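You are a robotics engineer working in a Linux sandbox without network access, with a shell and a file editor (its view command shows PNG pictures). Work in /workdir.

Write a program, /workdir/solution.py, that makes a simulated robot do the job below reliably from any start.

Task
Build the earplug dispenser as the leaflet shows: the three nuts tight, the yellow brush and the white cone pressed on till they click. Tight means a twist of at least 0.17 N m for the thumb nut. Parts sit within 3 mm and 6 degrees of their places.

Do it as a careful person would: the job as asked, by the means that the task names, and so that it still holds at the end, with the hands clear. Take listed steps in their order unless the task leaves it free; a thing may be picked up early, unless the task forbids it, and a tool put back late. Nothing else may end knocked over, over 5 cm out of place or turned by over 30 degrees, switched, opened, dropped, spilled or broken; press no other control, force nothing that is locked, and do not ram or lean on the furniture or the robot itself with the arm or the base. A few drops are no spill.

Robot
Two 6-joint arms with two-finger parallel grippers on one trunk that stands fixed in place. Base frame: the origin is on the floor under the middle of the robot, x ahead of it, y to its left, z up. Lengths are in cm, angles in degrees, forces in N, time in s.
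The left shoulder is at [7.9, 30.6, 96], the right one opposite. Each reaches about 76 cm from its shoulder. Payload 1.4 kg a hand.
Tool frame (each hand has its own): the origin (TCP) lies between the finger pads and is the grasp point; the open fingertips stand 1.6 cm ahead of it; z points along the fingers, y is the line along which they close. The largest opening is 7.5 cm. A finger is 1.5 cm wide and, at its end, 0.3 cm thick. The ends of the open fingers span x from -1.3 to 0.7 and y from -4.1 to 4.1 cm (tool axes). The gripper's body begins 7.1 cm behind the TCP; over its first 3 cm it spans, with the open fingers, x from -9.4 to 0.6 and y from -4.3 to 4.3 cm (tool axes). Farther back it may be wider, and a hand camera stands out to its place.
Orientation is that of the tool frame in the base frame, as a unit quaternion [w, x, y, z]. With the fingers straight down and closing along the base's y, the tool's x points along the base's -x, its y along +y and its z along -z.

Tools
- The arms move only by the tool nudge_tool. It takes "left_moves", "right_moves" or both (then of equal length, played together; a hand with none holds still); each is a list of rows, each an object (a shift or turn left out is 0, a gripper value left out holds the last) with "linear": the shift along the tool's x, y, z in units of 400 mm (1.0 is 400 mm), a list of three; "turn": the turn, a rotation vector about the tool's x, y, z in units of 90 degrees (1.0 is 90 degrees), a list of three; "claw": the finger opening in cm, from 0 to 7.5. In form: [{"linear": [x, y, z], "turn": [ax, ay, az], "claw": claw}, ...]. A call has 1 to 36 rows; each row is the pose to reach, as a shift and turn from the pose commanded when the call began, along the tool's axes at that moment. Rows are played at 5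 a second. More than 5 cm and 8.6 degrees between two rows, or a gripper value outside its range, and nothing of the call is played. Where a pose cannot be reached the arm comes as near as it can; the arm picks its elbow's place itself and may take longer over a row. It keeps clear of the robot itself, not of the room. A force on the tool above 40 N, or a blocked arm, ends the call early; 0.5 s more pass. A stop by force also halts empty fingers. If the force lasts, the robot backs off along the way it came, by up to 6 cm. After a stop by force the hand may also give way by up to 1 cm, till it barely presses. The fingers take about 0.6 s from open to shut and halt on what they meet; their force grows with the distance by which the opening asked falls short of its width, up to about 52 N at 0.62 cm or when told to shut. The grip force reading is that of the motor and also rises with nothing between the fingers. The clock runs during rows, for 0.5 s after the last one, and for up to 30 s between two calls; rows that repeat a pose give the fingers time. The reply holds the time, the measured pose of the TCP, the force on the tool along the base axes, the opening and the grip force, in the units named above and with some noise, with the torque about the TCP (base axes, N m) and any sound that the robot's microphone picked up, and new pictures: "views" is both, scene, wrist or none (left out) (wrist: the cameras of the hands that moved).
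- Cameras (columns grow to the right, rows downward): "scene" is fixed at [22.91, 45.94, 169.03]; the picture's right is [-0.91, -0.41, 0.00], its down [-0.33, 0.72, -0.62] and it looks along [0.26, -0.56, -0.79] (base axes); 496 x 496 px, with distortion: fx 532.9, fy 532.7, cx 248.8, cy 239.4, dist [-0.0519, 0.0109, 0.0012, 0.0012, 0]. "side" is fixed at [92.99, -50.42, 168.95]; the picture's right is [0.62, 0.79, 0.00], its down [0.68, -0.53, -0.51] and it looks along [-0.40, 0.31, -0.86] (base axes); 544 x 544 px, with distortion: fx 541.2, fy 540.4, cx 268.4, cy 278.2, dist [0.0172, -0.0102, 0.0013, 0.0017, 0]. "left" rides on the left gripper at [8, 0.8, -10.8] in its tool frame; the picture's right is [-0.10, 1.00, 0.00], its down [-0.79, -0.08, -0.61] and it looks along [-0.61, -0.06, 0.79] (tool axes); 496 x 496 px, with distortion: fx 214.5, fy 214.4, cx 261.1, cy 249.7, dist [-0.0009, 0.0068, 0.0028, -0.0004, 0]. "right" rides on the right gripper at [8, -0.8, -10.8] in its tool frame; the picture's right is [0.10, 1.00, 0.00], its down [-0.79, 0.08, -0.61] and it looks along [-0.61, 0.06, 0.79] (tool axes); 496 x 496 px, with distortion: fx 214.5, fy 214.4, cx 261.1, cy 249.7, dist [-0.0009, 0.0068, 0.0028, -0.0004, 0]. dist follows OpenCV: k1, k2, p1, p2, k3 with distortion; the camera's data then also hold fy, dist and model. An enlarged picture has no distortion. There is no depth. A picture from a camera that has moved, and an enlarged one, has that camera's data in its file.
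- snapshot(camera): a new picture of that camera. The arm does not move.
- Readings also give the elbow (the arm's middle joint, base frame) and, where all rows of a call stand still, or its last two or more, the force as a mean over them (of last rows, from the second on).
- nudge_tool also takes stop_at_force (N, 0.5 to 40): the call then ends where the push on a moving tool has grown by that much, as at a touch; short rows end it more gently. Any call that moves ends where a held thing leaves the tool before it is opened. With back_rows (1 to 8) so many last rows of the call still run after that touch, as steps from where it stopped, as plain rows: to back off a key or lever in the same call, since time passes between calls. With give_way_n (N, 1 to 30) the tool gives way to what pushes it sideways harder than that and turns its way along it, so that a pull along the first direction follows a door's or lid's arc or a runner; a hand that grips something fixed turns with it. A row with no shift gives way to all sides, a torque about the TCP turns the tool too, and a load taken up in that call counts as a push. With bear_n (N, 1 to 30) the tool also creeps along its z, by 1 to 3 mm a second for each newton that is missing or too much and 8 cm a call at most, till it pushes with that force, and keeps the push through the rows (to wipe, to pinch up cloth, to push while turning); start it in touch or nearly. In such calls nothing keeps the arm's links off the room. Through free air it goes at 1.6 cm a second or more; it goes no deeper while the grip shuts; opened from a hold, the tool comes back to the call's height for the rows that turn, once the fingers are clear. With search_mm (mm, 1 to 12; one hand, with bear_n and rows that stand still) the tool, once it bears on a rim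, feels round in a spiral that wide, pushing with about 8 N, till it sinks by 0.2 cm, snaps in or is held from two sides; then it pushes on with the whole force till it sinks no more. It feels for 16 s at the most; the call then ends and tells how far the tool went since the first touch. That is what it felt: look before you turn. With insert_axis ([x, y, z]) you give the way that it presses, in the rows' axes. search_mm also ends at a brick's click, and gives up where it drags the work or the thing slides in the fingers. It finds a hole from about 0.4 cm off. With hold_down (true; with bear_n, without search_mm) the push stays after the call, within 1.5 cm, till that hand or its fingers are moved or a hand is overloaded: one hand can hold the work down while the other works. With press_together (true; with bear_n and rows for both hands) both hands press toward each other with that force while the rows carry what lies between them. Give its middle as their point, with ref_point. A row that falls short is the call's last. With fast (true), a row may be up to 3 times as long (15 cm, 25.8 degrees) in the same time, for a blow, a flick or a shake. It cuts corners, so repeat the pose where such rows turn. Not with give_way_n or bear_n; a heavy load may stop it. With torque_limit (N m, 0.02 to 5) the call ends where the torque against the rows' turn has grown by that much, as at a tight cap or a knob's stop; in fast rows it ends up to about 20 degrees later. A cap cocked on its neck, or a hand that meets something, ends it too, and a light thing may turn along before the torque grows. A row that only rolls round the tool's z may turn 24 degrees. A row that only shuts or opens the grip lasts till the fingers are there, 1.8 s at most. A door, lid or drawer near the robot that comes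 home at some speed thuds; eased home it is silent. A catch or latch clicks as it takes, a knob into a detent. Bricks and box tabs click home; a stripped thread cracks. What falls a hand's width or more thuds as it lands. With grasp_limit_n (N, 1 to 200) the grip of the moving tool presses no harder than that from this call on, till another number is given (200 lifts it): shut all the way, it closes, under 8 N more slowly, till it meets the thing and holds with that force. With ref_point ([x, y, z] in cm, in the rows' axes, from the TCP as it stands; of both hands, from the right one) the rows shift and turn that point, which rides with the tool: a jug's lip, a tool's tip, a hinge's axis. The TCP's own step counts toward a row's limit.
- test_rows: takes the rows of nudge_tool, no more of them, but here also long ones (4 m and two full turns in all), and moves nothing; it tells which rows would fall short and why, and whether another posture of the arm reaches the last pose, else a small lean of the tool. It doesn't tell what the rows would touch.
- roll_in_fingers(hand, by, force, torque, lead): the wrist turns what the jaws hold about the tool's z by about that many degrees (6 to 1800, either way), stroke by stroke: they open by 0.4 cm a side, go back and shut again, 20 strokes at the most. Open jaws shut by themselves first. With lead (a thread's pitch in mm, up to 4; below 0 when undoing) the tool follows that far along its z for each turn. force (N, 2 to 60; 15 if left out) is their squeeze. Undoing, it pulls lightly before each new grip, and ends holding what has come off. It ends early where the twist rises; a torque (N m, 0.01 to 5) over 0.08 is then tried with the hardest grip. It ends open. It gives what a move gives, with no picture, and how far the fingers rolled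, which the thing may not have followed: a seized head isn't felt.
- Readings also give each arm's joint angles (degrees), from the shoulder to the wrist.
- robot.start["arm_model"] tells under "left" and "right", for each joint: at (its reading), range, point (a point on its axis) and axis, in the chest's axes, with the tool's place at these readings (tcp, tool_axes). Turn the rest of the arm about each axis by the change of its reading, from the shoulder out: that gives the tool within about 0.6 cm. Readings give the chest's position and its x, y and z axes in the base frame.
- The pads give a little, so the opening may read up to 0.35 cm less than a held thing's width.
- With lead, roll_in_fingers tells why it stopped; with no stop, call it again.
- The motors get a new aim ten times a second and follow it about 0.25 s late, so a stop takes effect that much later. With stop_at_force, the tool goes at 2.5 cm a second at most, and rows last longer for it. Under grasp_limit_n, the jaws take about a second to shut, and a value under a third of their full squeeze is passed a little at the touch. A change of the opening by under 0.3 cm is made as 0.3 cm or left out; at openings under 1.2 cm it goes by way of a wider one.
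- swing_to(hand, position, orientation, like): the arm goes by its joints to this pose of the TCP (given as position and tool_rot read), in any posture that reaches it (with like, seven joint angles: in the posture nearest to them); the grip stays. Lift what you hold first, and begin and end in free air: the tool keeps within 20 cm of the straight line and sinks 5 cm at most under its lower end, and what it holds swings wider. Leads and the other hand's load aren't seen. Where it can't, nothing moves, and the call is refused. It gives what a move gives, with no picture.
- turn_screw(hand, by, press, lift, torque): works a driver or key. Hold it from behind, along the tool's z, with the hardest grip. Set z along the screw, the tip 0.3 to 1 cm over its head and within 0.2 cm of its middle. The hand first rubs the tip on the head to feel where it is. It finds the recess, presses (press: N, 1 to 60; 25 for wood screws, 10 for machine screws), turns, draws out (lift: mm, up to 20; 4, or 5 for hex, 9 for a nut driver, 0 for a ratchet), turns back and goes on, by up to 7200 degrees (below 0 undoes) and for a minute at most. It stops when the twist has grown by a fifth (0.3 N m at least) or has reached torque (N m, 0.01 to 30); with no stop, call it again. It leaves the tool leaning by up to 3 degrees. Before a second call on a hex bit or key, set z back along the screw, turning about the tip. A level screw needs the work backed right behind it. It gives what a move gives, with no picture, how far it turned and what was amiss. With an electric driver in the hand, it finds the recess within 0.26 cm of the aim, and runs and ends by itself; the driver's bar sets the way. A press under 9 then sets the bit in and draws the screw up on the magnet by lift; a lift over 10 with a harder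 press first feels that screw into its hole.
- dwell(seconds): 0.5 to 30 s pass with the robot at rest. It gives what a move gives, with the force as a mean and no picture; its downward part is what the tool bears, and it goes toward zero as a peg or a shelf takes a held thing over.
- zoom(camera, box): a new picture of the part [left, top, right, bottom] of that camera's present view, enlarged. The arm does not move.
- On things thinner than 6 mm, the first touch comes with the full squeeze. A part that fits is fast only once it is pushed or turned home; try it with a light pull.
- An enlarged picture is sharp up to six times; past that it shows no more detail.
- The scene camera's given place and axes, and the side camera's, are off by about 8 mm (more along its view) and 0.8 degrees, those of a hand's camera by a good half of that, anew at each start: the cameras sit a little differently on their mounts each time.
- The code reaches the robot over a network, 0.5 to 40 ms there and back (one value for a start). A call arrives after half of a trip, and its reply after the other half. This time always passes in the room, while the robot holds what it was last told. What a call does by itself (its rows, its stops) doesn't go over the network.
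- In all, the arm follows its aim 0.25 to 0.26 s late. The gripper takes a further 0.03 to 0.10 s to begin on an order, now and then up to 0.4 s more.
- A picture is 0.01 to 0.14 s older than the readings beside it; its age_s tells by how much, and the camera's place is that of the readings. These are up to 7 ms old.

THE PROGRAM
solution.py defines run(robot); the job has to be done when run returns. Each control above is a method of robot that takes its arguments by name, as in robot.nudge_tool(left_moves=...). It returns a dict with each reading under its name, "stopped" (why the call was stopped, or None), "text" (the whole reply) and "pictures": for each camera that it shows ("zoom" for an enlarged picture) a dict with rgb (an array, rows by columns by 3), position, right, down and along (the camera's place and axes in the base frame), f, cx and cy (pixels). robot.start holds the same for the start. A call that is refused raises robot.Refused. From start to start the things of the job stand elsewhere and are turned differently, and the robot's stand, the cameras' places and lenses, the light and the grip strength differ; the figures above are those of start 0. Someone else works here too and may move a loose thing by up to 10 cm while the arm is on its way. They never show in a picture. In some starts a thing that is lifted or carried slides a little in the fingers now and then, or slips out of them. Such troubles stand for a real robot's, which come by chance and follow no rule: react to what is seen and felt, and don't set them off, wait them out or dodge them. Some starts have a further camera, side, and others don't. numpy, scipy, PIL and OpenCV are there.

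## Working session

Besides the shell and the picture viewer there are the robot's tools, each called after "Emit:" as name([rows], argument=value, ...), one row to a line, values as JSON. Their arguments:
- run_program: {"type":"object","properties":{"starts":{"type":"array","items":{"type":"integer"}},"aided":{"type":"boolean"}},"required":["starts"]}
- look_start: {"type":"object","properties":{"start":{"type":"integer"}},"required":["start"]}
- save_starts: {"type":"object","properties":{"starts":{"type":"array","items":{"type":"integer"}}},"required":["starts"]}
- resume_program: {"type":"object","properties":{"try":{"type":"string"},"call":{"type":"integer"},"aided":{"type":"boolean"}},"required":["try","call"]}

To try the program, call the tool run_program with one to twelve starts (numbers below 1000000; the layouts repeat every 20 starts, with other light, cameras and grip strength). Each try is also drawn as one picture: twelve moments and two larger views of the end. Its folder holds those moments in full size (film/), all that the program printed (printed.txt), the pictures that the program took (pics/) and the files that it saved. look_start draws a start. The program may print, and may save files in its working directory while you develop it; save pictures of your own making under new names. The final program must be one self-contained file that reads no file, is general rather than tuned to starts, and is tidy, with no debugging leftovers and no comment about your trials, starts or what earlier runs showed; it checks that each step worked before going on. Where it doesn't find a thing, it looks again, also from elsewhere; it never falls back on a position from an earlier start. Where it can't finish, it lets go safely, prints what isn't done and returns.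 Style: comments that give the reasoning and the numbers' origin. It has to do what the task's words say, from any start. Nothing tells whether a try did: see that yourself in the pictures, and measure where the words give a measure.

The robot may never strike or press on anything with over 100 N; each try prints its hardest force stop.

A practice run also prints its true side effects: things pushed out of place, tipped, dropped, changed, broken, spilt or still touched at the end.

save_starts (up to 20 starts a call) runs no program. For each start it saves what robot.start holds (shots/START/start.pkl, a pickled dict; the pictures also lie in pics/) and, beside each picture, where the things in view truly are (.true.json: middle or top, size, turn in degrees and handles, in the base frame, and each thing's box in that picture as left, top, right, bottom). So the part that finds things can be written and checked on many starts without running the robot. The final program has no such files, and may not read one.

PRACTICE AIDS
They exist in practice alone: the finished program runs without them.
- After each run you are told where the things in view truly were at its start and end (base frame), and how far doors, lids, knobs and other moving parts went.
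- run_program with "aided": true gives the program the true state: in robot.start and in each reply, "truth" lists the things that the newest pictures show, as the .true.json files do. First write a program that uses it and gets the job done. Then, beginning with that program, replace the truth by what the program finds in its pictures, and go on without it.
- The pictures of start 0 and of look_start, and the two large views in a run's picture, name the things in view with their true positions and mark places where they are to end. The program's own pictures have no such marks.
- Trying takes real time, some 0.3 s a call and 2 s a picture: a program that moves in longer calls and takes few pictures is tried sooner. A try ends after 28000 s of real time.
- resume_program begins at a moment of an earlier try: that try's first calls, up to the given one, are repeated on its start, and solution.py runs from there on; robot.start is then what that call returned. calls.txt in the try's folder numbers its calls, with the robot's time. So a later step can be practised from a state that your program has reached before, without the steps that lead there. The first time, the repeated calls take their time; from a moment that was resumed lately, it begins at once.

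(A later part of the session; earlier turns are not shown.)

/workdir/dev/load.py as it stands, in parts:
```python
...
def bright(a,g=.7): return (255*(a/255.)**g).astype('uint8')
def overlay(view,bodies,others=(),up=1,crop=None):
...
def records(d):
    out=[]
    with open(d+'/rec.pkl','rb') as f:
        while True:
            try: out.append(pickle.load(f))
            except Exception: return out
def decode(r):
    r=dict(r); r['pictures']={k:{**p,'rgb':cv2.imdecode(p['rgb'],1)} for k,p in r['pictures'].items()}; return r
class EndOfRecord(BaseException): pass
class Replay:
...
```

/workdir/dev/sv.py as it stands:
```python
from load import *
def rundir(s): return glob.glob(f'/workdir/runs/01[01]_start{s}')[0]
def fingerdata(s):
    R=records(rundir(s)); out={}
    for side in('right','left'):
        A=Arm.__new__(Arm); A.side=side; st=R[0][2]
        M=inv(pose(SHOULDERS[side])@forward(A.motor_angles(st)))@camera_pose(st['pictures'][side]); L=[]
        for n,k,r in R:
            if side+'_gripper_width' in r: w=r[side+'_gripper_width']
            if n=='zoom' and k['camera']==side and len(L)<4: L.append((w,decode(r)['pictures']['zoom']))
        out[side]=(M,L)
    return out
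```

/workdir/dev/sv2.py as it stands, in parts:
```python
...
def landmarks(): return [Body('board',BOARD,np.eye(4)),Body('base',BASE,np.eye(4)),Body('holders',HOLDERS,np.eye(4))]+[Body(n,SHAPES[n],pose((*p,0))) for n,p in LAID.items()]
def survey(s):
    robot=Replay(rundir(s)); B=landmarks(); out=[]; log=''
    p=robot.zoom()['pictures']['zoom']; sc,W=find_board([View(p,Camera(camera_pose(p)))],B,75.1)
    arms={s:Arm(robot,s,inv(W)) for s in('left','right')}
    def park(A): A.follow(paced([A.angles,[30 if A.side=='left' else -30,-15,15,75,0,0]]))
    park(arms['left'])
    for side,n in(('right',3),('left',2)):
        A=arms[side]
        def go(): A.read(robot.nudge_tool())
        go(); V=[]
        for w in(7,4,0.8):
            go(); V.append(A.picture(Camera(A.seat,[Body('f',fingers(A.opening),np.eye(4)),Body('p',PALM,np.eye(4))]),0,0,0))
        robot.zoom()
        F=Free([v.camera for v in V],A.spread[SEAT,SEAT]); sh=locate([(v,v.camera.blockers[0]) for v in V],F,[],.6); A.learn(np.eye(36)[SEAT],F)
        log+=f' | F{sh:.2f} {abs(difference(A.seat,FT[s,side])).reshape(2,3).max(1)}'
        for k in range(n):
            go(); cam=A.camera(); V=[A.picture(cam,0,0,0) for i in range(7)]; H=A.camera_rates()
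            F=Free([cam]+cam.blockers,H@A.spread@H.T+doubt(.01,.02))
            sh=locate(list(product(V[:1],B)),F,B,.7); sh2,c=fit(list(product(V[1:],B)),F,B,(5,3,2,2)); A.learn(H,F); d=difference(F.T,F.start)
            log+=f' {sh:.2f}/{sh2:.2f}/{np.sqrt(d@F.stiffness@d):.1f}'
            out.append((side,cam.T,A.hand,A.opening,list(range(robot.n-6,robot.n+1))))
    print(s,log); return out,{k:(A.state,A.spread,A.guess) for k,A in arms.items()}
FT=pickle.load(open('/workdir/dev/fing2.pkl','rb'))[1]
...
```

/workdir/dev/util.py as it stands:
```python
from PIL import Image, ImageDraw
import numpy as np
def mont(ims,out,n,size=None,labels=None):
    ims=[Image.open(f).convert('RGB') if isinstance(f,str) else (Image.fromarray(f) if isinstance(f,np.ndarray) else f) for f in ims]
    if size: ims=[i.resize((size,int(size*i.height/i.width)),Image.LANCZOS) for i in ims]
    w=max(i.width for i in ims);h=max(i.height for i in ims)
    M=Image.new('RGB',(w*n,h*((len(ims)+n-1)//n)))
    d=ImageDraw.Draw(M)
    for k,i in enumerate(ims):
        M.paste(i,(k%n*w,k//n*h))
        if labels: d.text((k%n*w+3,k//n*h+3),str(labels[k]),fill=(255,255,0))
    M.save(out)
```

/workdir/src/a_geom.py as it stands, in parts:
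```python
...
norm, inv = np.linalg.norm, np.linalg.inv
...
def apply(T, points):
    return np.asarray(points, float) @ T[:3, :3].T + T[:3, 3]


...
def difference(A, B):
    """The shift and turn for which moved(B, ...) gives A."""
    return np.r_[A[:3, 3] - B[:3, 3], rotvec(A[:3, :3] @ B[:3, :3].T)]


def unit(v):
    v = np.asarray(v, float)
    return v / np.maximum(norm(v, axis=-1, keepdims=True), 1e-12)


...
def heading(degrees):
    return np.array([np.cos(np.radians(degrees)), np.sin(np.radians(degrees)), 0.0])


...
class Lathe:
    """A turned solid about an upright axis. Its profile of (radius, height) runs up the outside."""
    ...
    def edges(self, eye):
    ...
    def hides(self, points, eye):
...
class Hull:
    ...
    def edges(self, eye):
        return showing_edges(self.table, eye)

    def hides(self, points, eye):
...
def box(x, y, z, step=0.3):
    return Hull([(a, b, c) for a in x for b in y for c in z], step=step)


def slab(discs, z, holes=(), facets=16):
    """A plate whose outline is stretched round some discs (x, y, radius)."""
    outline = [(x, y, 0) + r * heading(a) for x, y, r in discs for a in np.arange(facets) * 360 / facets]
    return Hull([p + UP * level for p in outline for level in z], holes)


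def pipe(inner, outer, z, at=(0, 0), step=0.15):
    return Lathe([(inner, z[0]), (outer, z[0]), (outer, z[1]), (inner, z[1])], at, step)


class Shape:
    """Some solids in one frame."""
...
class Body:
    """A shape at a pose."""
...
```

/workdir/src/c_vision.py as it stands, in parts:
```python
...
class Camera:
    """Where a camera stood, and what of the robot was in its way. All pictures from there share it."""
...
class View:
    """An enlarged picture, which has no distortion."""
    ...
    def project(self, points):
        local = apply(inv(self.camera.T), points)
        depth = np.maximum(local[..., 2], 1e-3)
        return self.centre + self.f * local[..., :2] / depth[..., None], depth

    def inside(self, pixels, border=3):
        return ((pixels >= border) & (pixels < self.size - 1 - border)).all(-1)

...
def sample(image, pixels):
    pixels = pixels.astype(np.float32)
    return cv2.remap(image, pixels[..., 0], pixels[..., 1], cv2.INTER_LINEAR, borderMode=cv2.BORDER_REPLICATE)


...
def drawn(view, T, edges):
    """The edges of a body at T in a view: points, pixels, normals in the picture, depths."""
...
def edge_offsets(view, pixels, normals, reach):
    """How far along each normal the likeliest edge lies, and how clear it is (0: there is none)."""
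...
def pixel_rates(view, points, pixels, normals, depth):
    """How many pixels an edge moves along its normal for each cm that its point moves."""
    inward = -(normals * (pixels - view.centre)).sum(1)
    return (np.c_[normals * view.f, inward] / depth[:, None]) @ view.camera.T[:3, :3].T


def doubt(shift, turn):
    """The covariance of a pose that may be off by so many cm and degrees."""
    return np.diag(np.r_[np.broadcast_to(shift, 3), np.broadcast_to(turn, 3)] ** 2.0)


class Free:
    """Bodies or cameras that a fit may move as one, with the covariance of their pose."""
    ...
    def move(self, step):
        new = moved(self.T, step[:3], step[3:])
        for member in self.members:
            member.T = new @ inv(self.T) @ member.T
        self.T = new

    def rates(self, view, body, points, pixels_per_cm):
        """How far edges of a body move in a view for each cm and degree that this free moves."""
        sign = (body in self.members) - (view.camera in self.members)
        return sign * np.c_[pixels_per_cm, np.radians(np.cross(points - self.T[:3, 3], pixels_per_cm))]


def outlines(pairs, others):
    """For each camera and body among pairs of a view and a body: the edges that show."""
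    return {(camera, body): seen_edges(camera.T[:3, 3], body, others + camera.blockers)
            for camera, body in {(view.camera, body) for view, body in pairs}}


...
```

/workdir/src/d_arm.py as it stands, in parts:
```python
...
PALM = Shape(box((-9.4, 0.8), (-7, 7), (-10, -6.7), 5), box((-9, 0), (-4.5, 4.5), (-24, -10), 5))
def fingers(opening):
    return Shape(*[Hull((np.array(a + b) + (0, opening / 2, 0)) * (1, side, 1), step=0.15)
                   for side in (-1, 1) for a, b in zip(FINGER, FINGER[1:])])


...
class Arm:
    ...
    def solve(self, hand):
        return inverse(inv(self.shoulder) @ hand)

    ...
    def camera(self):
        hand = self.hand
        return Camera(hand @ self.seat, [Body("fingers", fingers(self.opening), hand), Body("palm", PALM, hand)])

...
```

```bash
kill -- -$(cat /tmp/bash_jobs.1000/d885ec7f383c/pid); cd /workdir/dev; sed -i "s/^    print(s,log); return out/        if side=='right': go()\n    print(s,log,flush=True); return out/" sv2.py; sed -i 's/class EndOfRecord(BaseException)/class EndOfRecord(Exception)/; 1i import os; os.environ["OMP_NUM_THREADS"]=os.environ["OPENBLAS_NUM_THREADS"]="1"' load.py; time timeout 300 python sv2.py 2>&1 | tail -22
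```

```text
3  | F0.73 [0.01 0.06] 0.75/0.81/1.8 0.77/0.82/2.6 0.74/0.84/2.8 | F0.70 [0.   0.03] 0.77/0.83/1.0 0.72/0.77/1.8
0  | F0.70 [0.02 0.05] 0.73/0.81/1.1 0.70/0.79/2.6 0.77/0.83/2.8 | F0.70 [0.01 0.03] 0.78/0.82/2.1 0.69/0.75/2.3
4  | F0.67 [0.02 0.02] 0.78/0.83/1.3 0.77/0.83/2.0 0.74/0.81/2.7 | F0.72 [0.02 0.03] 0.78/0.83/0.5 0.73/0.76/1.7
1  | F0.68 [0.01 0.02] 0.74/0.82/1.7 0.71/0.79/2.4 0.78/0.84/2.7 | F0.67 [0.01 0.02] 0.78/0.83/1.7 0.72/0.79/2.1
5  | F0.66 [0.02 0.02] 0.74/0.83/2.2 0.73/0.81/2.7 0.73/0.85/3.5 | F0.75 [0.01 0.01] 0.80/0.85/2.7 0.74/0.81/2.9
2  | F0.67 [0.   0.02] 0.74/0.84/1.2 0.74/0.82/2.1 0.74/0.86/3.3 | F0.74 [0.   0.01] 0.79/0.85/1.2 0.74/0.80/2.0
6  | F0.63 [0.   0.02] 0.79/0.85/0.9 0.78/0.83/1.8 0.79/0.88/3.7 | F0.70 [0.   0.04] 0.72/0.77/1.4 0.72/0.75/1.5
9  | F0.63 [0.01 0.03] 0.79/0.85/2.6 0.81/0.83/2.9 0.76/0.89/3.6 | F0.68 [0.01 0.02] 0.73/0.74/1.7 0.69/0.75/2.9
7  | F0.69 [0.01 0.02] 0.75/0.83/1.2 0.75/0.83/2.4 0.73/0.82/2.7 | F0.66 [0.01 0.02] 0.79/0.85/1.9 0.75/0.79/2.7
10  | F0.68 [0.01 0.03] 0.72/0.69/0.9 0.72/0.81/2.9 0.73/0.82/2.4 | F0.71 [0.   0.02] 0.79/0.84/1.3 0.71/0.76/2.2
8  | F0.65 [0.01 0.04] 0.72/0.80/2.2 0.70/0.78/1.8 0.75/0.85/3.2 | F0.68 [0.01 0.03] 0.73/0.78/2.2 0.62/0.73/2.0
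11  | F0.70 [0.01 0.04] 0.76/0.86/0.9 0.77/0.85/3.0 0.77/0.80/3.7 | F0.73 [0.   0.01] 0.78/0.83/1.7 0.71/0.77/2.0
15  | F0.71 [0.01 0.03] 0.75/0.82/1.4 0.76/0.82/2.0 0.72/0.82/2.4 | F0.69 [0.02 0.03] 0.69/0.78/1.2 0.62/0.70/2.6
12  | F0.66 [0.06 0.09] 0.69/0.79/1.4 0.68/0.77/1.6 0.74/0.81/2.9 | F0.68 [0.01 0.02] 0.78/0.83/1.4 0.70/0.77/2.0
16  | F0.65 [0.02 0.05] 0.70/0.80/1.2 0.71/0.79/2.5 0.75/0.80/3.0 | F0.68 [0.02 0.02] 0.78/0.83/1.9 0.72/0.77/2.6
13  | F0.64 [0.05 0.07] 0.70/0.79/1.0 0.68/0.78/2.5 0.74/0.81/2.9 | F0.68 [0.01 0.01] 0.78/0.84/1.2 0.72/0.78/2.4
17  | F0.75 [0.   0.02] 0.77/0.84/1.3 0.77/0.83/2.5 0.76/0.82/3.3 | F0.71 [0.   0.01] 0.79/0.85/1.4 0.74/0.82/1.8
14  | F0.74 [0.02 0.03] 0.72/0.80/1.7 0.70/0.78/2.0 0.74/0.81/2.7 | F0.71 [0.01 0.01] 0.80/0.85/1.9 0.73/0.82/1.9
18  | F0.62 [0.01 0.03] 0.78/0.84/1.2 0.79/0.82/1.7 0.79/0.89/3.7 | F0.73 [0.01 0.03] 0.78/0.82/1.7 0.72/0.74/2.1
19  | F0.73 [0.   0.03] 0.78/0.86/3.3 0.78/0.84/2.6 0.77/0.86/2.7 | F0.64 [0.01 0.06] 0.69/0.78/2.0 0.61/0.71/1.7
real	0m27.828s
user	0m49.420s
sys	0m0.687s
```

```bash
cd /workdir/dev; cat > sv3.py <<'E'
from sv2 import *
SV=pickle.load(open('/workdir/dev/sv2.pkl','rb'))
def stand(s): return {3:(0,-5),15:(0,-5),16:(0,-5),6:(-15,-15),9:(-15,-15),18:(-15,-15)}.get(s%20,(0,0))
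def origin(s): return np.array([61+stand(s)[0],-12+stand(s)[1],75.1])
def views(s):
    R=records(rundir(s)); out=[]
    for side,T,H,w,ix in SV[s][0]:
        cam=Camera(T,[Body('fingers',fingers(w),H),Body('palm',PALM,H)]); cam.side=side
        out.append([View(decode(R[i][2])['pictures']['zoom'],cam) for i in ix])
    return out
def truth(s):
    T={}
    for n,k,r in records(rundir(s)):
        for t in r.get('truth') or []:
            c=np.array(t['centre'])-origin(s)
            if not any(t['name']==a and norm(c-b)<.5 for (a,b) in T): T[t['name'],tuple(c)]=t
    return T
def ortho(VV,res=7):
    X=np.stack(np.meshgrid(np.arange(24,-26,-1/res),np.arange(52,-54,-1/res),0,indexing='ij'),-1)[:,:,0]; best=np.zeros(X.shape[:2]); im=np.zeros(X.shape,'uint8')
    for V in VV:
        w=V[0].project(X)[0]; free=(w[...,1]<215)|(abs(w[...,0]-261)>80)
        for v in V[1:]:
            px,d=v.project(X); q=np.where(v.inside(px)&free,1/norm(X-v.camera.T[:3,3]-(8,0,0),axis=2),0); m=q>best; best[m]=q[m]; im[m]=sample(cv2.GaussianBlur(v.rgb,(0,0),1),px)[m]
    return im
if __name__=='__main__':
    for k in(0,1): mont([bright(ortho(views(s)),.85) for s in range(10*k,10*k+10)],f'/tmp/o{k}.png',2,labels=range(10*k,10*k+10))
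    print([len(truth(s)) for s in range(20)]); print({k[0]:v for k,v in truth(0).items() if 'nut' in k[0] or 'cone' in k[0] or 'brush' in k[0]})
E
timeout 300 python sv3.py
```

```text
[16, 16, 16, 16, 16, 16, 16, 16, 16, 16, 16, 16, 16, 16, 16, 16, 16, 16, 16, 16]
{'thumb nut': {'name': 'thumb nut', 'centre': [48.0, -18.2, 75.9], 'size': [2.4, 2.4, 1.6], 'yaw': -78.0, 'tilt': 0, 'foot_top_z': [75.1, 76.7]}}
```

View /tmp/o0.png

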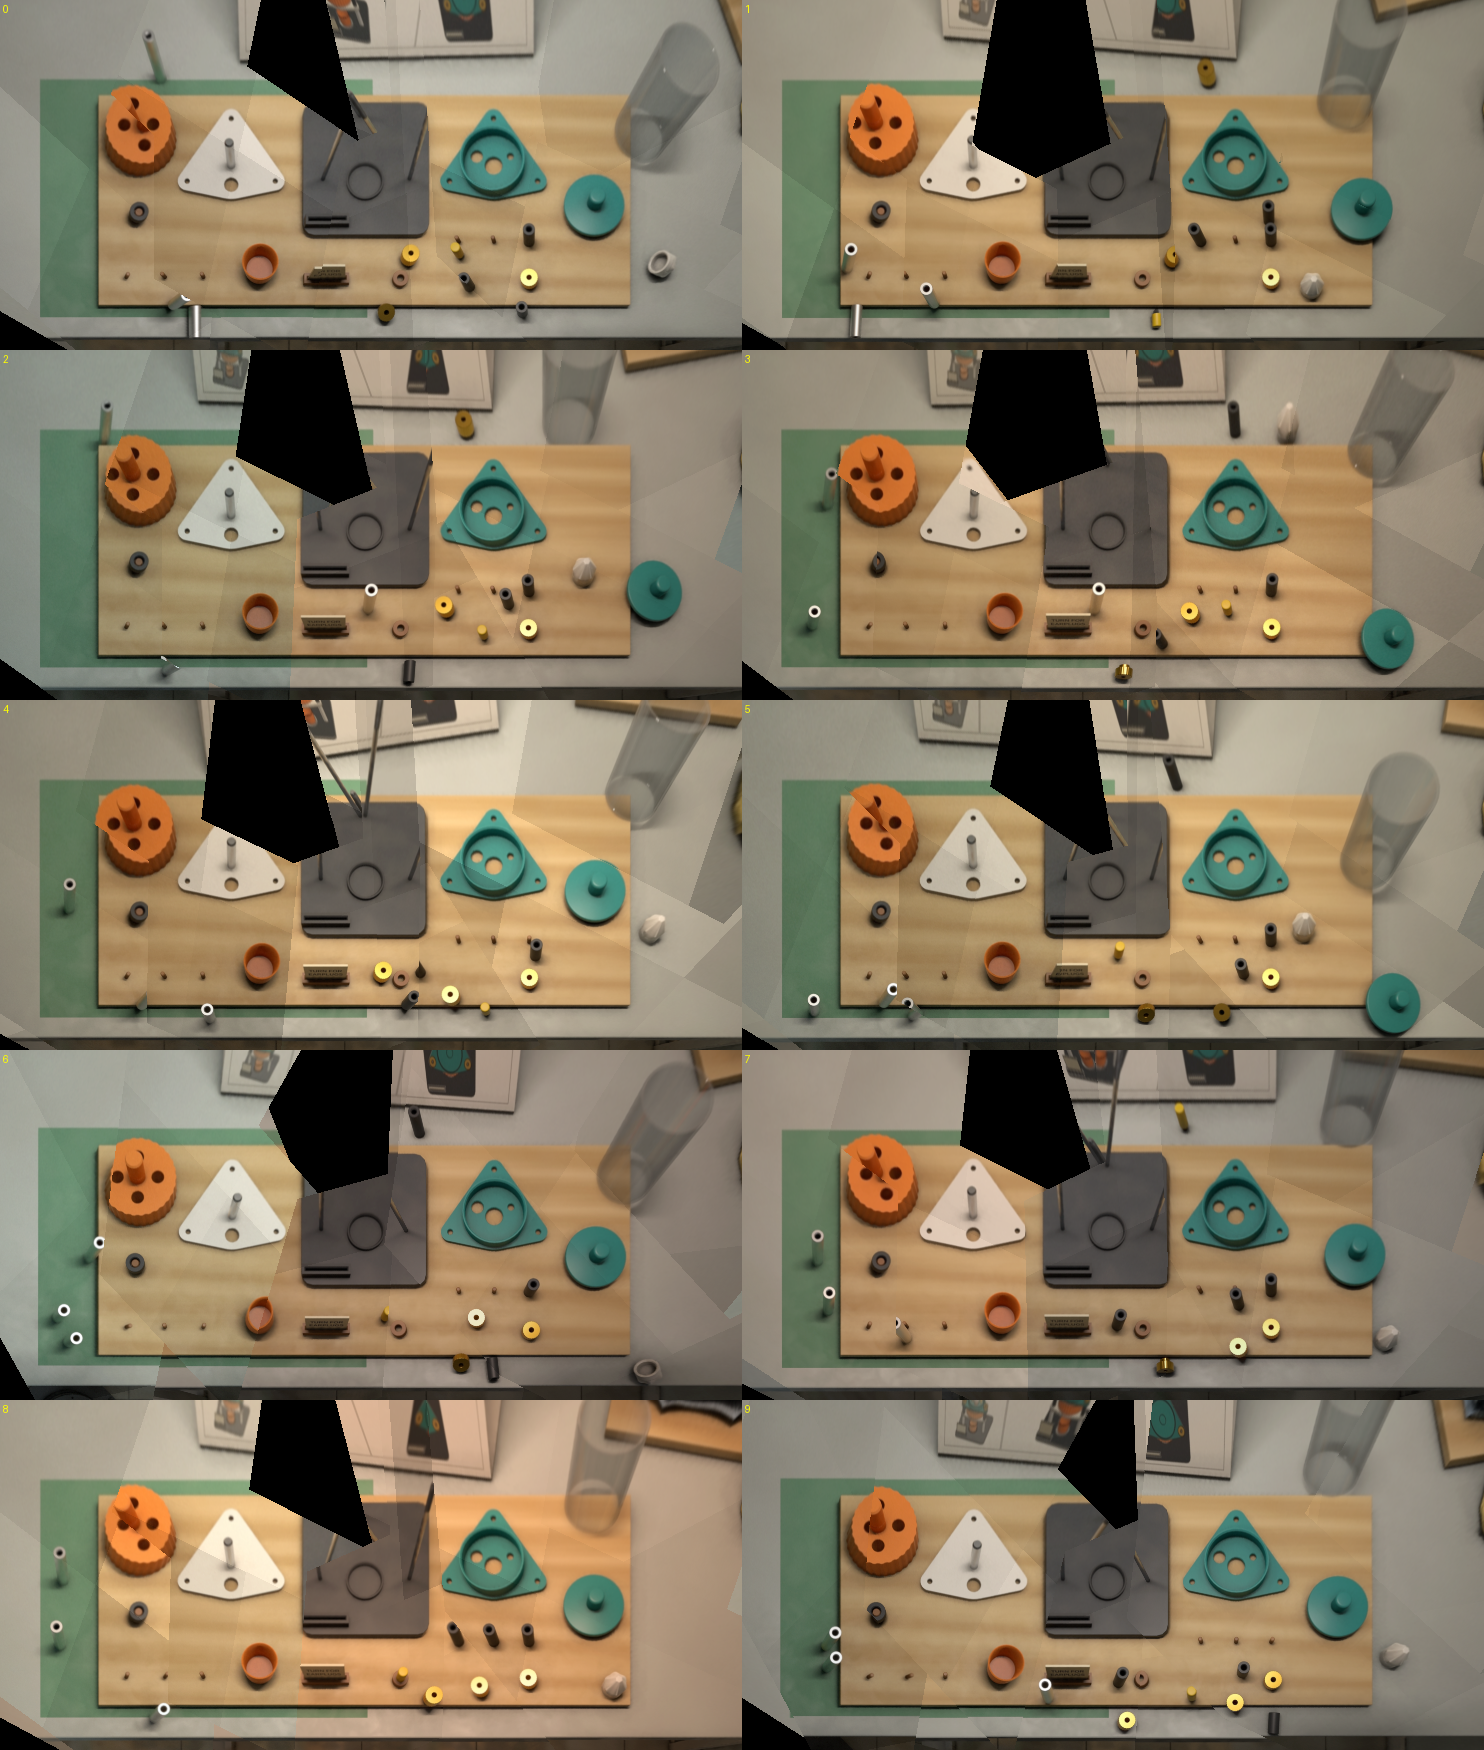

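View /tmp/o1.png

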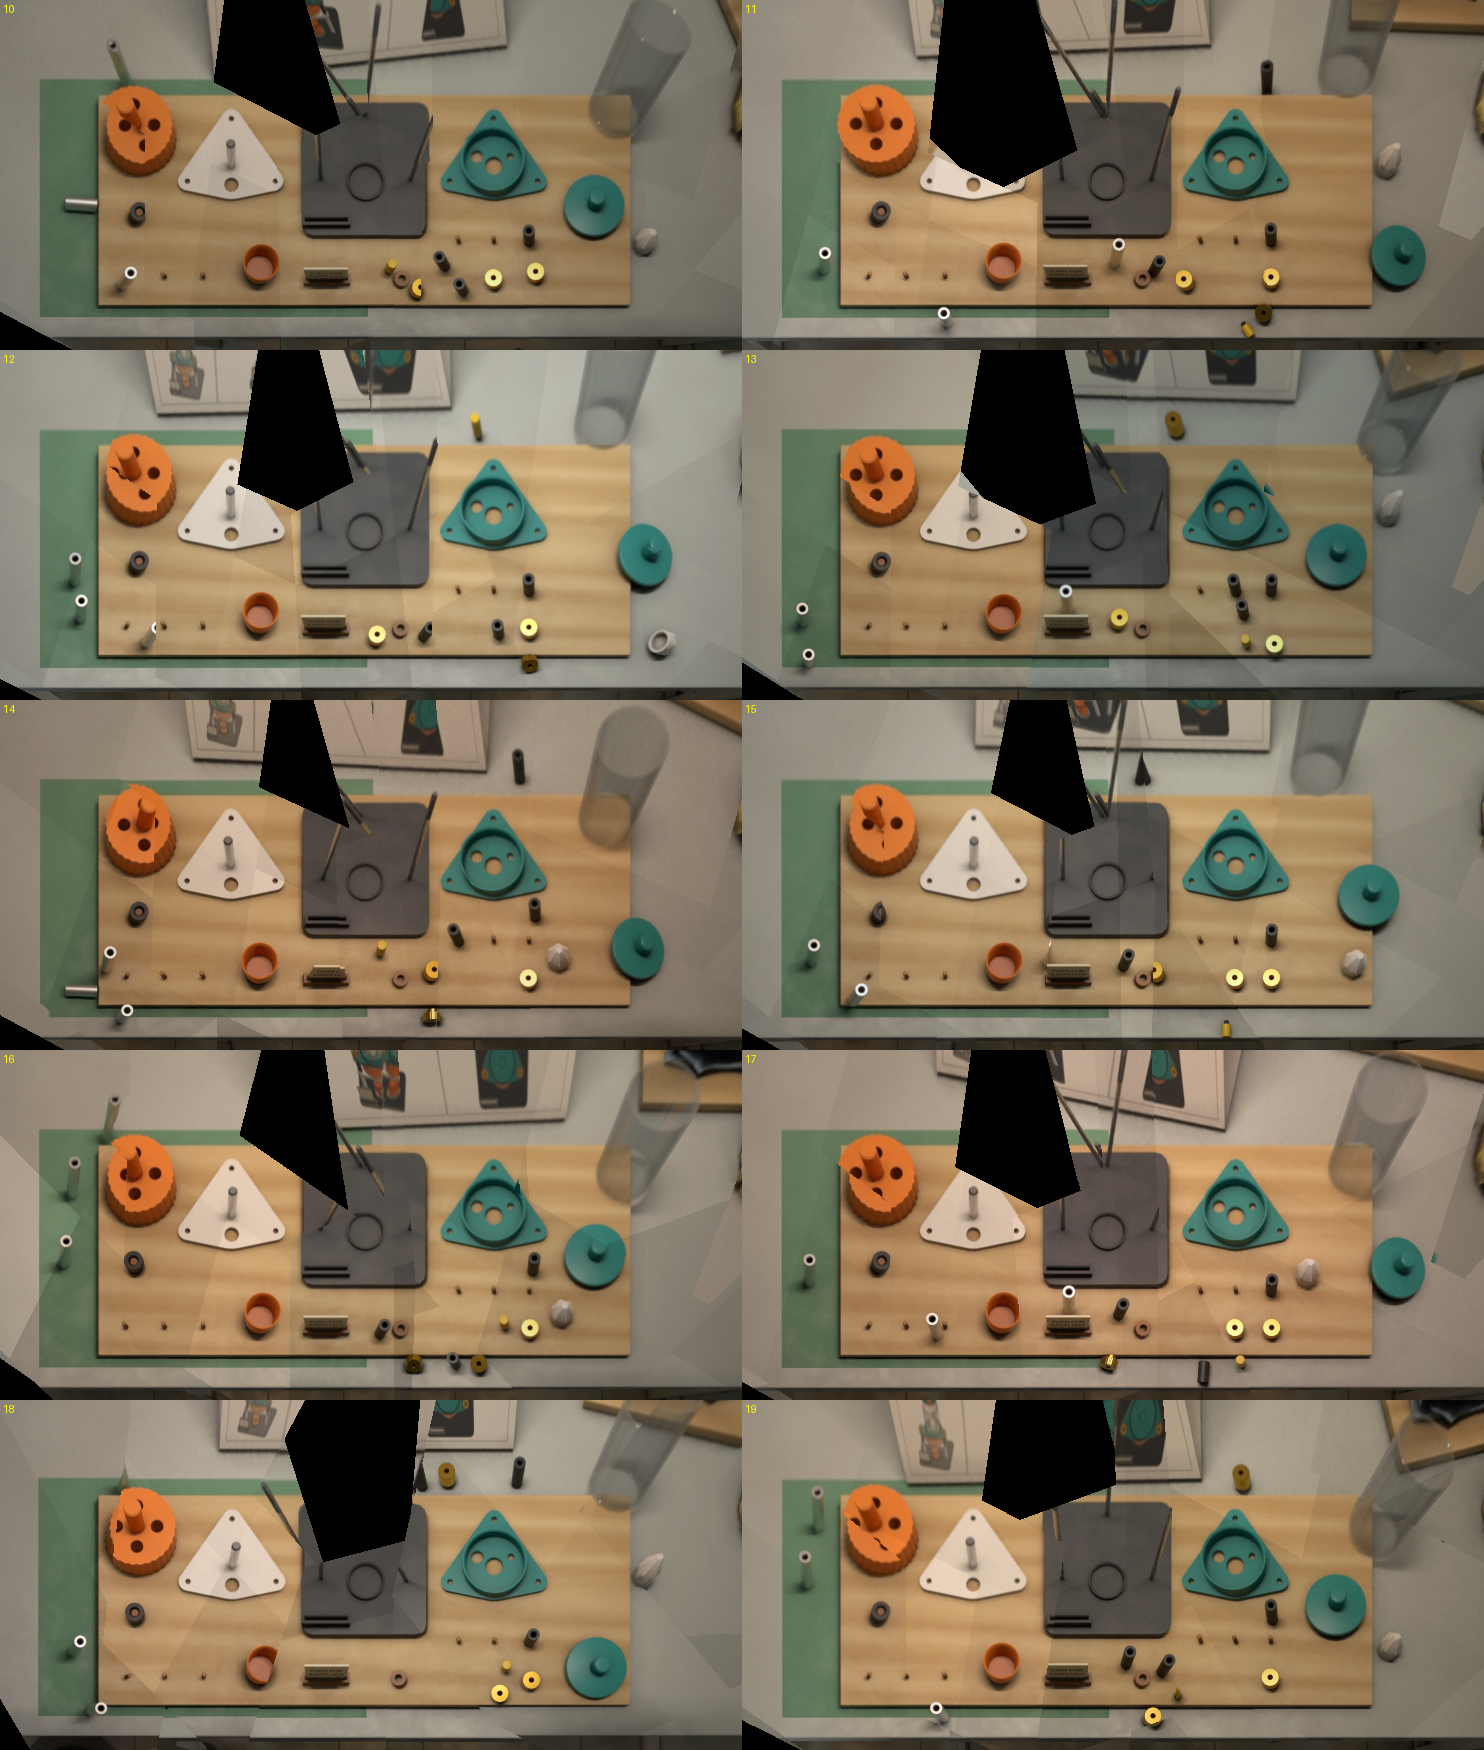

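```bash
cd /workdir/dev; cat >> sv3.py <<'E'
def crop(VV,X,size,k=0,n=240):
    X=np.array(X,float); L=[]
    for V in VV:
        c=[(min(px.min(),(496-px).min()),v) for v in V[1:] for px,d in[v.project(X)]]; m,v=max(c,key=lambda a:a[0])
        if m>5 and not any(b.hides(X[None],v.camera.T[:3,3])[0] for b in v.camera.blockers): L.append((v.project(X)[1],v))
    L.sort(key=lambda a:a[0]); v=L[min(k,len(L)-1)][1]; e=unit(X-v.camera.T[:3,3]); r=unit(np.cross(e,(1,0,1))); d=np.cross(e,r)
    g=np.linspace(-size/2,size/2,n); px=v.project(X+g[None,:,None]*r+g[:,None,None]*d)[0].astype('f4')
    return bright(cv2.remap(v.rgb,px[...,0],px[...,1],cv2.INTER_CUBIC))
E
timeout 200 python - <<'E'
from sv3 import *
ims=[]
for s,X,sz,ks in[(0,(-14,-42,0),5,(0,1)),(6,(-21.5,-40,0),5,(0,1)),(12,(-17.5,-42,0),5,(0,)),(3,(13,-26,0),5,(0,1)),(9,(-12.7,-41,0),5,(1,)),(11,(0.5,-40,0),5,(0,)),(1,(-21.6,-7,-.5),4,(0,1)),(7,(14,-10.7,0),4,(0,)),(8,(-16,-5,1.5),4,(1,)),(3,(-21.9,-2.5,0),4,(0,1)),(7,(-20.9,-8.4,0),4,(0,)),(2,(13.5,-14.3,-.3),4,(0,)),(5,(-20.5,-5.6,0),4,(0,2)),(0,(-7,32.5,1),5,(0,1)),(14,(-11.8,-39,1.3),10,(1,)),(1,(-6.6,-36,1.5),10,(1,)),(8,(8.8,-32.5,4),13,(0,))]:
    VV=views(s); ims+=[crop(VV,X,sz,k) for k in ks]
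mont(ims,'/tmp/a.png',6)
E
```

```text
(no output)
```

View /tmp/a.png

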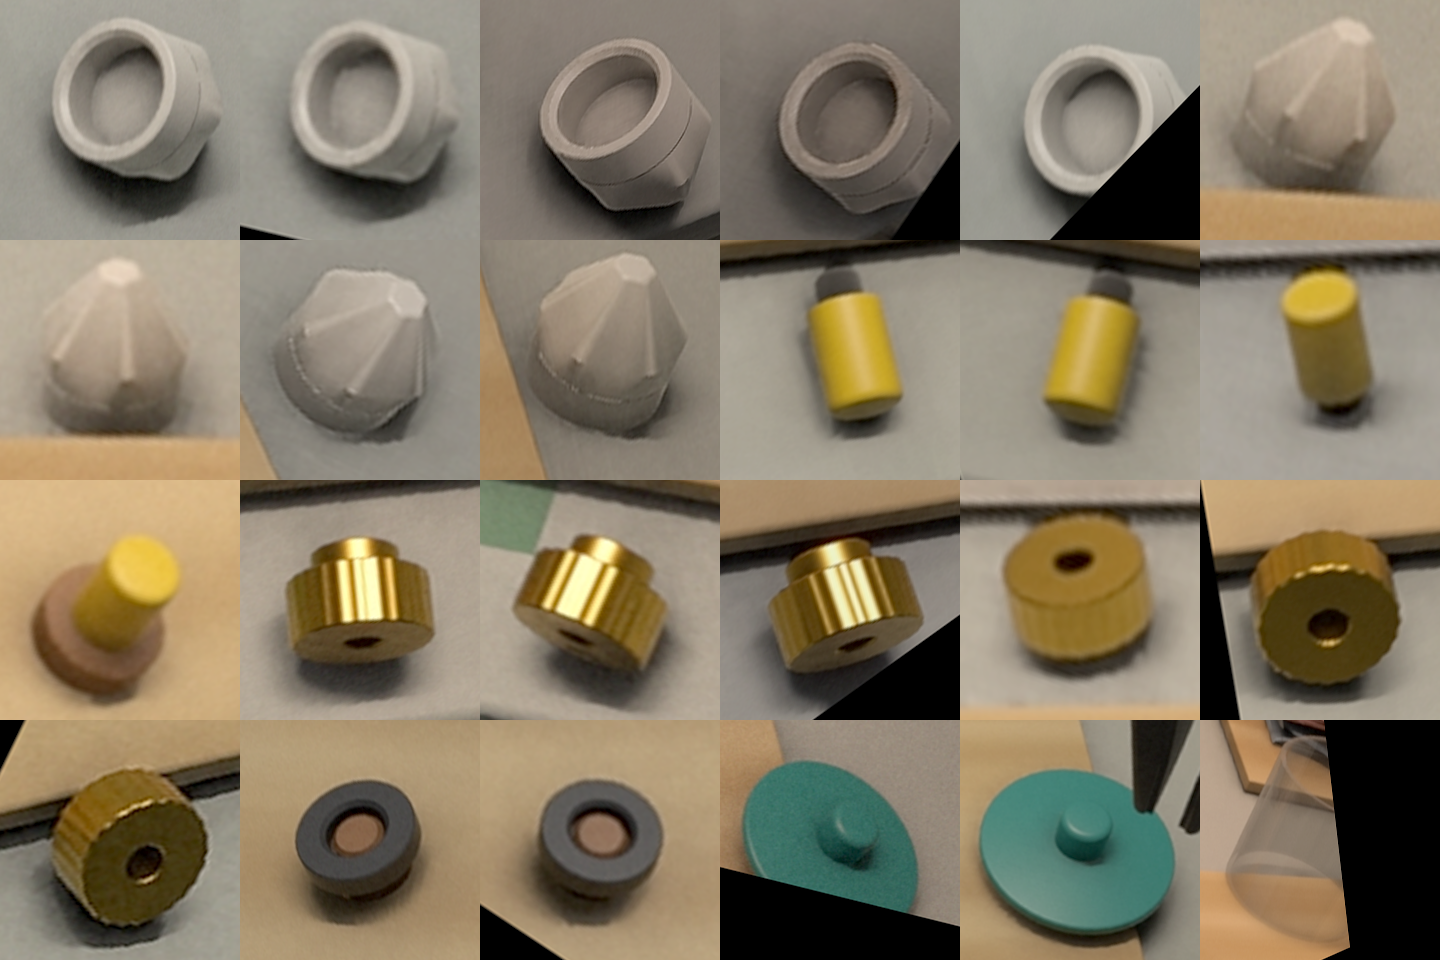

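```bash
cd /workdir/dev; cat > bundle.py <<'E'
from sv3 import *
from scipy.spatial import cKDTree
def bundle(items,build,P,keys,reaches,sig=.2,hold=1,minclear=0):
    """items: (pairs, free, others); bodies get shapes (and poses, if given) from build(P)->{name:shape or (shape,T)}"""
    D=.002
    for it,reach in enumerate(reaches):
        S=build(P); SP={k:build({**P,k:P[k]+D}) for k in keys}; Js=[]; nk=len(keys)
        dep={(k,n):not all(np.array_equal(a.table,b.table) for a,b in zip(S[n].solids,SP[k][n].solids)) for k in keys for n in S}
        for ci,(pairs,F,others) in enumerate(items):
            for v,b in pairs: b.shape=S[b.name]
            E=outlines(pairs,others); tr={}; Jc=[]
            for v,b in pairs:
                X,px,nr,d=drawn(v,b.T,E[v.camera,b])
                if not len(X): continue
                o,c=edge_offsets(v,px,nr,reach); g=pixel_rates(v,X,px,nr,d); J=np.zeros((len(X),nk+6))
                for j,k in enumerate(keys):
                    if k=='_u': J[:,j]=nr[:,0]
                    if k=='_v': J[:,j]=nr[:,1]
                    if dep[k,b.name]:
                        if (k,b,v.camera) not in tr:
                            Y=apply(b.T,SP[k][b.name].edges(apply(inv(b.T),v.camera.T[:3,3]))[:,0]); tr[k,b,v.camera]=cKDTree(Y),Y
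                        t,Y=tr[k,b,v.camera]; dd,ix=t.query(X); J[:,j]=np.where(dd<5*D,((Y[ix]-X)*g).sum(1)/D,0)
                if '_u' in P: o=o-nr@(P['_u'],P['_v'])
                J[:,-6:]=F.rates(v,b,X,g); Jc.append(np.c_[J,o,c*(c>minclear)/np.hypot(.4,.005*v.f/d)**2/4])
            Js.append(np.concatenate(Jc).astype('f4'))
        n=nk+6*len(items); s=np.zeros(n)
        for wd in(1,.5,.35,.35):
            H=np.zeros((n,n)); b=np.zeros(n); H[:nk,:nk]=np.eye(nk)/(sig if it>=hold else 1e-5)**2
            for ci,(A,(pairs,F,others)) in enumerate(zip(Js,items)):
                J,o,w=A[:,:-2].astype(float),A[:,-2],A[:,-1]; sl=slice(nk+6*ci,nk+6*ci+6); ix=np.r_[:nk,sl]
                H[sl,sl]+=F.stiffness; b[sl]+=F.stiffness@difference(F.start,F.T)
                w=w/(1+((o-J@s[ix])/max(wd*reach,1))**2)**2; H[np.ix_(ix,ix)]+=J.T@(J*w[:,None]); b[ix]+=J.T@(w*o)
            s=np.linalg.solve(H,b)
        for j,k in enumerate(keys): P[k]+=s[j]
        for ci,(pairs,F,others) in enumerate(items): F.move(s[nk+6*ci:][:6])
    print('share',np.array([np.mean((abs(A[:,-2])<1)&(A[:,-1]>0)) for A in Js])[:24]); print(', '.join('%s=%.3f'%(k,P[k]) for k in keys))
E
cat > fit2.py <<'E'
from bundle import *
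P=dict(bx0=-19.5,bx1=10.5,by=38.,bt=.84,w=8.97,w0=-9.9,w1=8.5,wr=1.55,t=.8,b0=.2,R=6.6,nx=-2.2,ny=6.2,rr=.28,rh=11.07,rc=.1,ci=2.15,co=2.4,ch=1.1,sx=-8.1,sy=5.5,sw=.65,sl=3.3,sh=1.8,si=.22,
 kw=.69,kl=3.3,kh=.93,pR=1.09,pi=.5,ph=.8,pr=1.3,pbr=2.16,at=.5,ah=.357,ao=1.,ar=.59,ahh=3.9,ac=.13,ct=.5,chh=.357,cc=1.21,cri=4.08,cro=4.39,crh=1.7,crc=.12,fx=1.29,fy=2.37,fr=.84,gr=.45,
 wR=5.15,wt=2.2,wh=1.095,whh=4.83,wc=.15,whr=.845,u0=2.04,u1=2.4,ui=2.22,uh=2.6,ub=.2,ubi=1.86,cw=2.8,chg=4.2,cth=.15,_u=0,_v=0)
def build(P):
    globals().update(P); rods=[(R,0),(nx,ny),(nx,-ny)]; discs=[(x,y,pr) for x,y in rods]+[(-2.6,0,pbr)]; cx=-2.7
    return {'board':Shape(box((bx0,bx1),(-by,by),(-bt,0),.8)),
     'base':Shape(slab([(a,b*(w-wr),wr) for a in(w0+wr,w1-wr) for b in(-1,1)],(b0,t)),*[Lathe([(0,t),(rr,t),(rr,rh-rc),(rr-rc,rh),(0,rh)],x) for x in rods],pipe(ci,co,(t,ch),(cx,0)),*[box((sx+k*si,sx+k*sw),(sy-sl,sy+sl),(t,sh)) for k in(-1,1)]),
     'holders':Shape(box((-16-kw,-16+kw),(5.5-kl,5.5+kl),(0,kh)),pipe(pi,pR,(0,ph),(-16,-5))),
     'axle plate':Shape(slab(discs,(0,at),[(x,y,ah) for x,y in rods]+[(cx,0,ao)],24),Lathe([(0,at),(ar,at),(ar,ahh-ac),(ar-ac,ahh),(0,ahh)])),
     'collar plate':Shape(slab(discs,(0,ct),[(x,y,chh) for x,y in rods]+[(0,0,cc),(fx,fy,fr),(fx,-fy,gr)],24),Lathe([(cri,ct),(cro,ct),(cro,crh),(cri+crc,crh),(cri,crh-crc)],step=.3)),
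     'wheel':Shape(slab([(0,0,wR)],(0,wt),[(*(2.7*heading(a))[:2],whr) for a in(0,90,180,270)],40),Lathe([(0,wt),(wh,wt),(wh,whh-wc),(wh-wc,whh),(0,whh)])),
     'cup':Shape(Lathe([(0,0),(u0,0),(u1,uh),(ui,uh),(ubi,ub),(0,ub)],step=.25)),'card':Shape(box((-cth,cth),(-cw,cw),(0,chg)))}
items=[]
for s in(1,6,8,9,14,17):
    B=landmarks()
    for V in views(s): items.append((list(product(V[:4]+V[5:6],B)),Free([V[0].camera]+V[0].camera.blockers,doubt(1,1)),B))
bundle(items,build,P,list(P),(4,4,3,3,2,2),hold=0)
ims=[]
for k in(6,15,16,8):
    pairs,F,B=items[k]; v=max({v for v,b in pairs if v.f>300},key=lambda v:-norm(v.project(np.array([-4.,2,1]))[0]-248)); ims.append(overlay(v,B,v.camera.blockers,2)[::-1,::-1])
mont(ims,'/tmp/a.png',2,760)
E
time timeout 500 python fit2.py
```

```text
share [0.82 0.77 0.82 0.82 0.8  0.87 0.82 0.83 0.8  0.76 0.8  0.76 0.8  0.73 0.75 0.85 0.81 0.81 0.77 0.76 0.81 0.76 0.79 0.86]
bx0=-19.479, bx1=10.373, by=37.928, bt=0.826, w=8.966, w0=-9.893, w1=8.492, wr=1.590, t=0.746, b0=-0.220, R=6.593, nx=-2.193, ny=6.198, rr=0.276, rh=11.025, rc=0.155, ci=2.134, co=2.638, ch=0.875, sx=-8.067, sy=5.500, sw=0.485, sl=3.298, sh=1.667, si=0.103, kw=0.697, kl=3.298, kh=0.901, pR=1.092, pi=0.497, ph=0.795, pr=1.305, pbr=2.156, at=0.485, ah=0.328, ao=0.974, ar=0.575, ahh=3.734, ac=0.006, ct=0.437, chh=0.358, cc=1.223, cri=4.121, cro=4.276, crh=1.503, crc=0.125, fx=1.285, fy=2.361, fr=0.851, gr=0.450, wR=5.152, wt=2.180, wh=1.070, whh=4.685, wc=-0.043, whr=0.804, u0=1.968, u1=2.373, ui=2.368, uh=2.537, ub=0.323, ubi=1.836, cw=2.787, chg=4.201, cth=0.146, _u=0.122, _v=-0.060
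real	0m44.437s
user	0m42.927s
sys	0m0.663s
```

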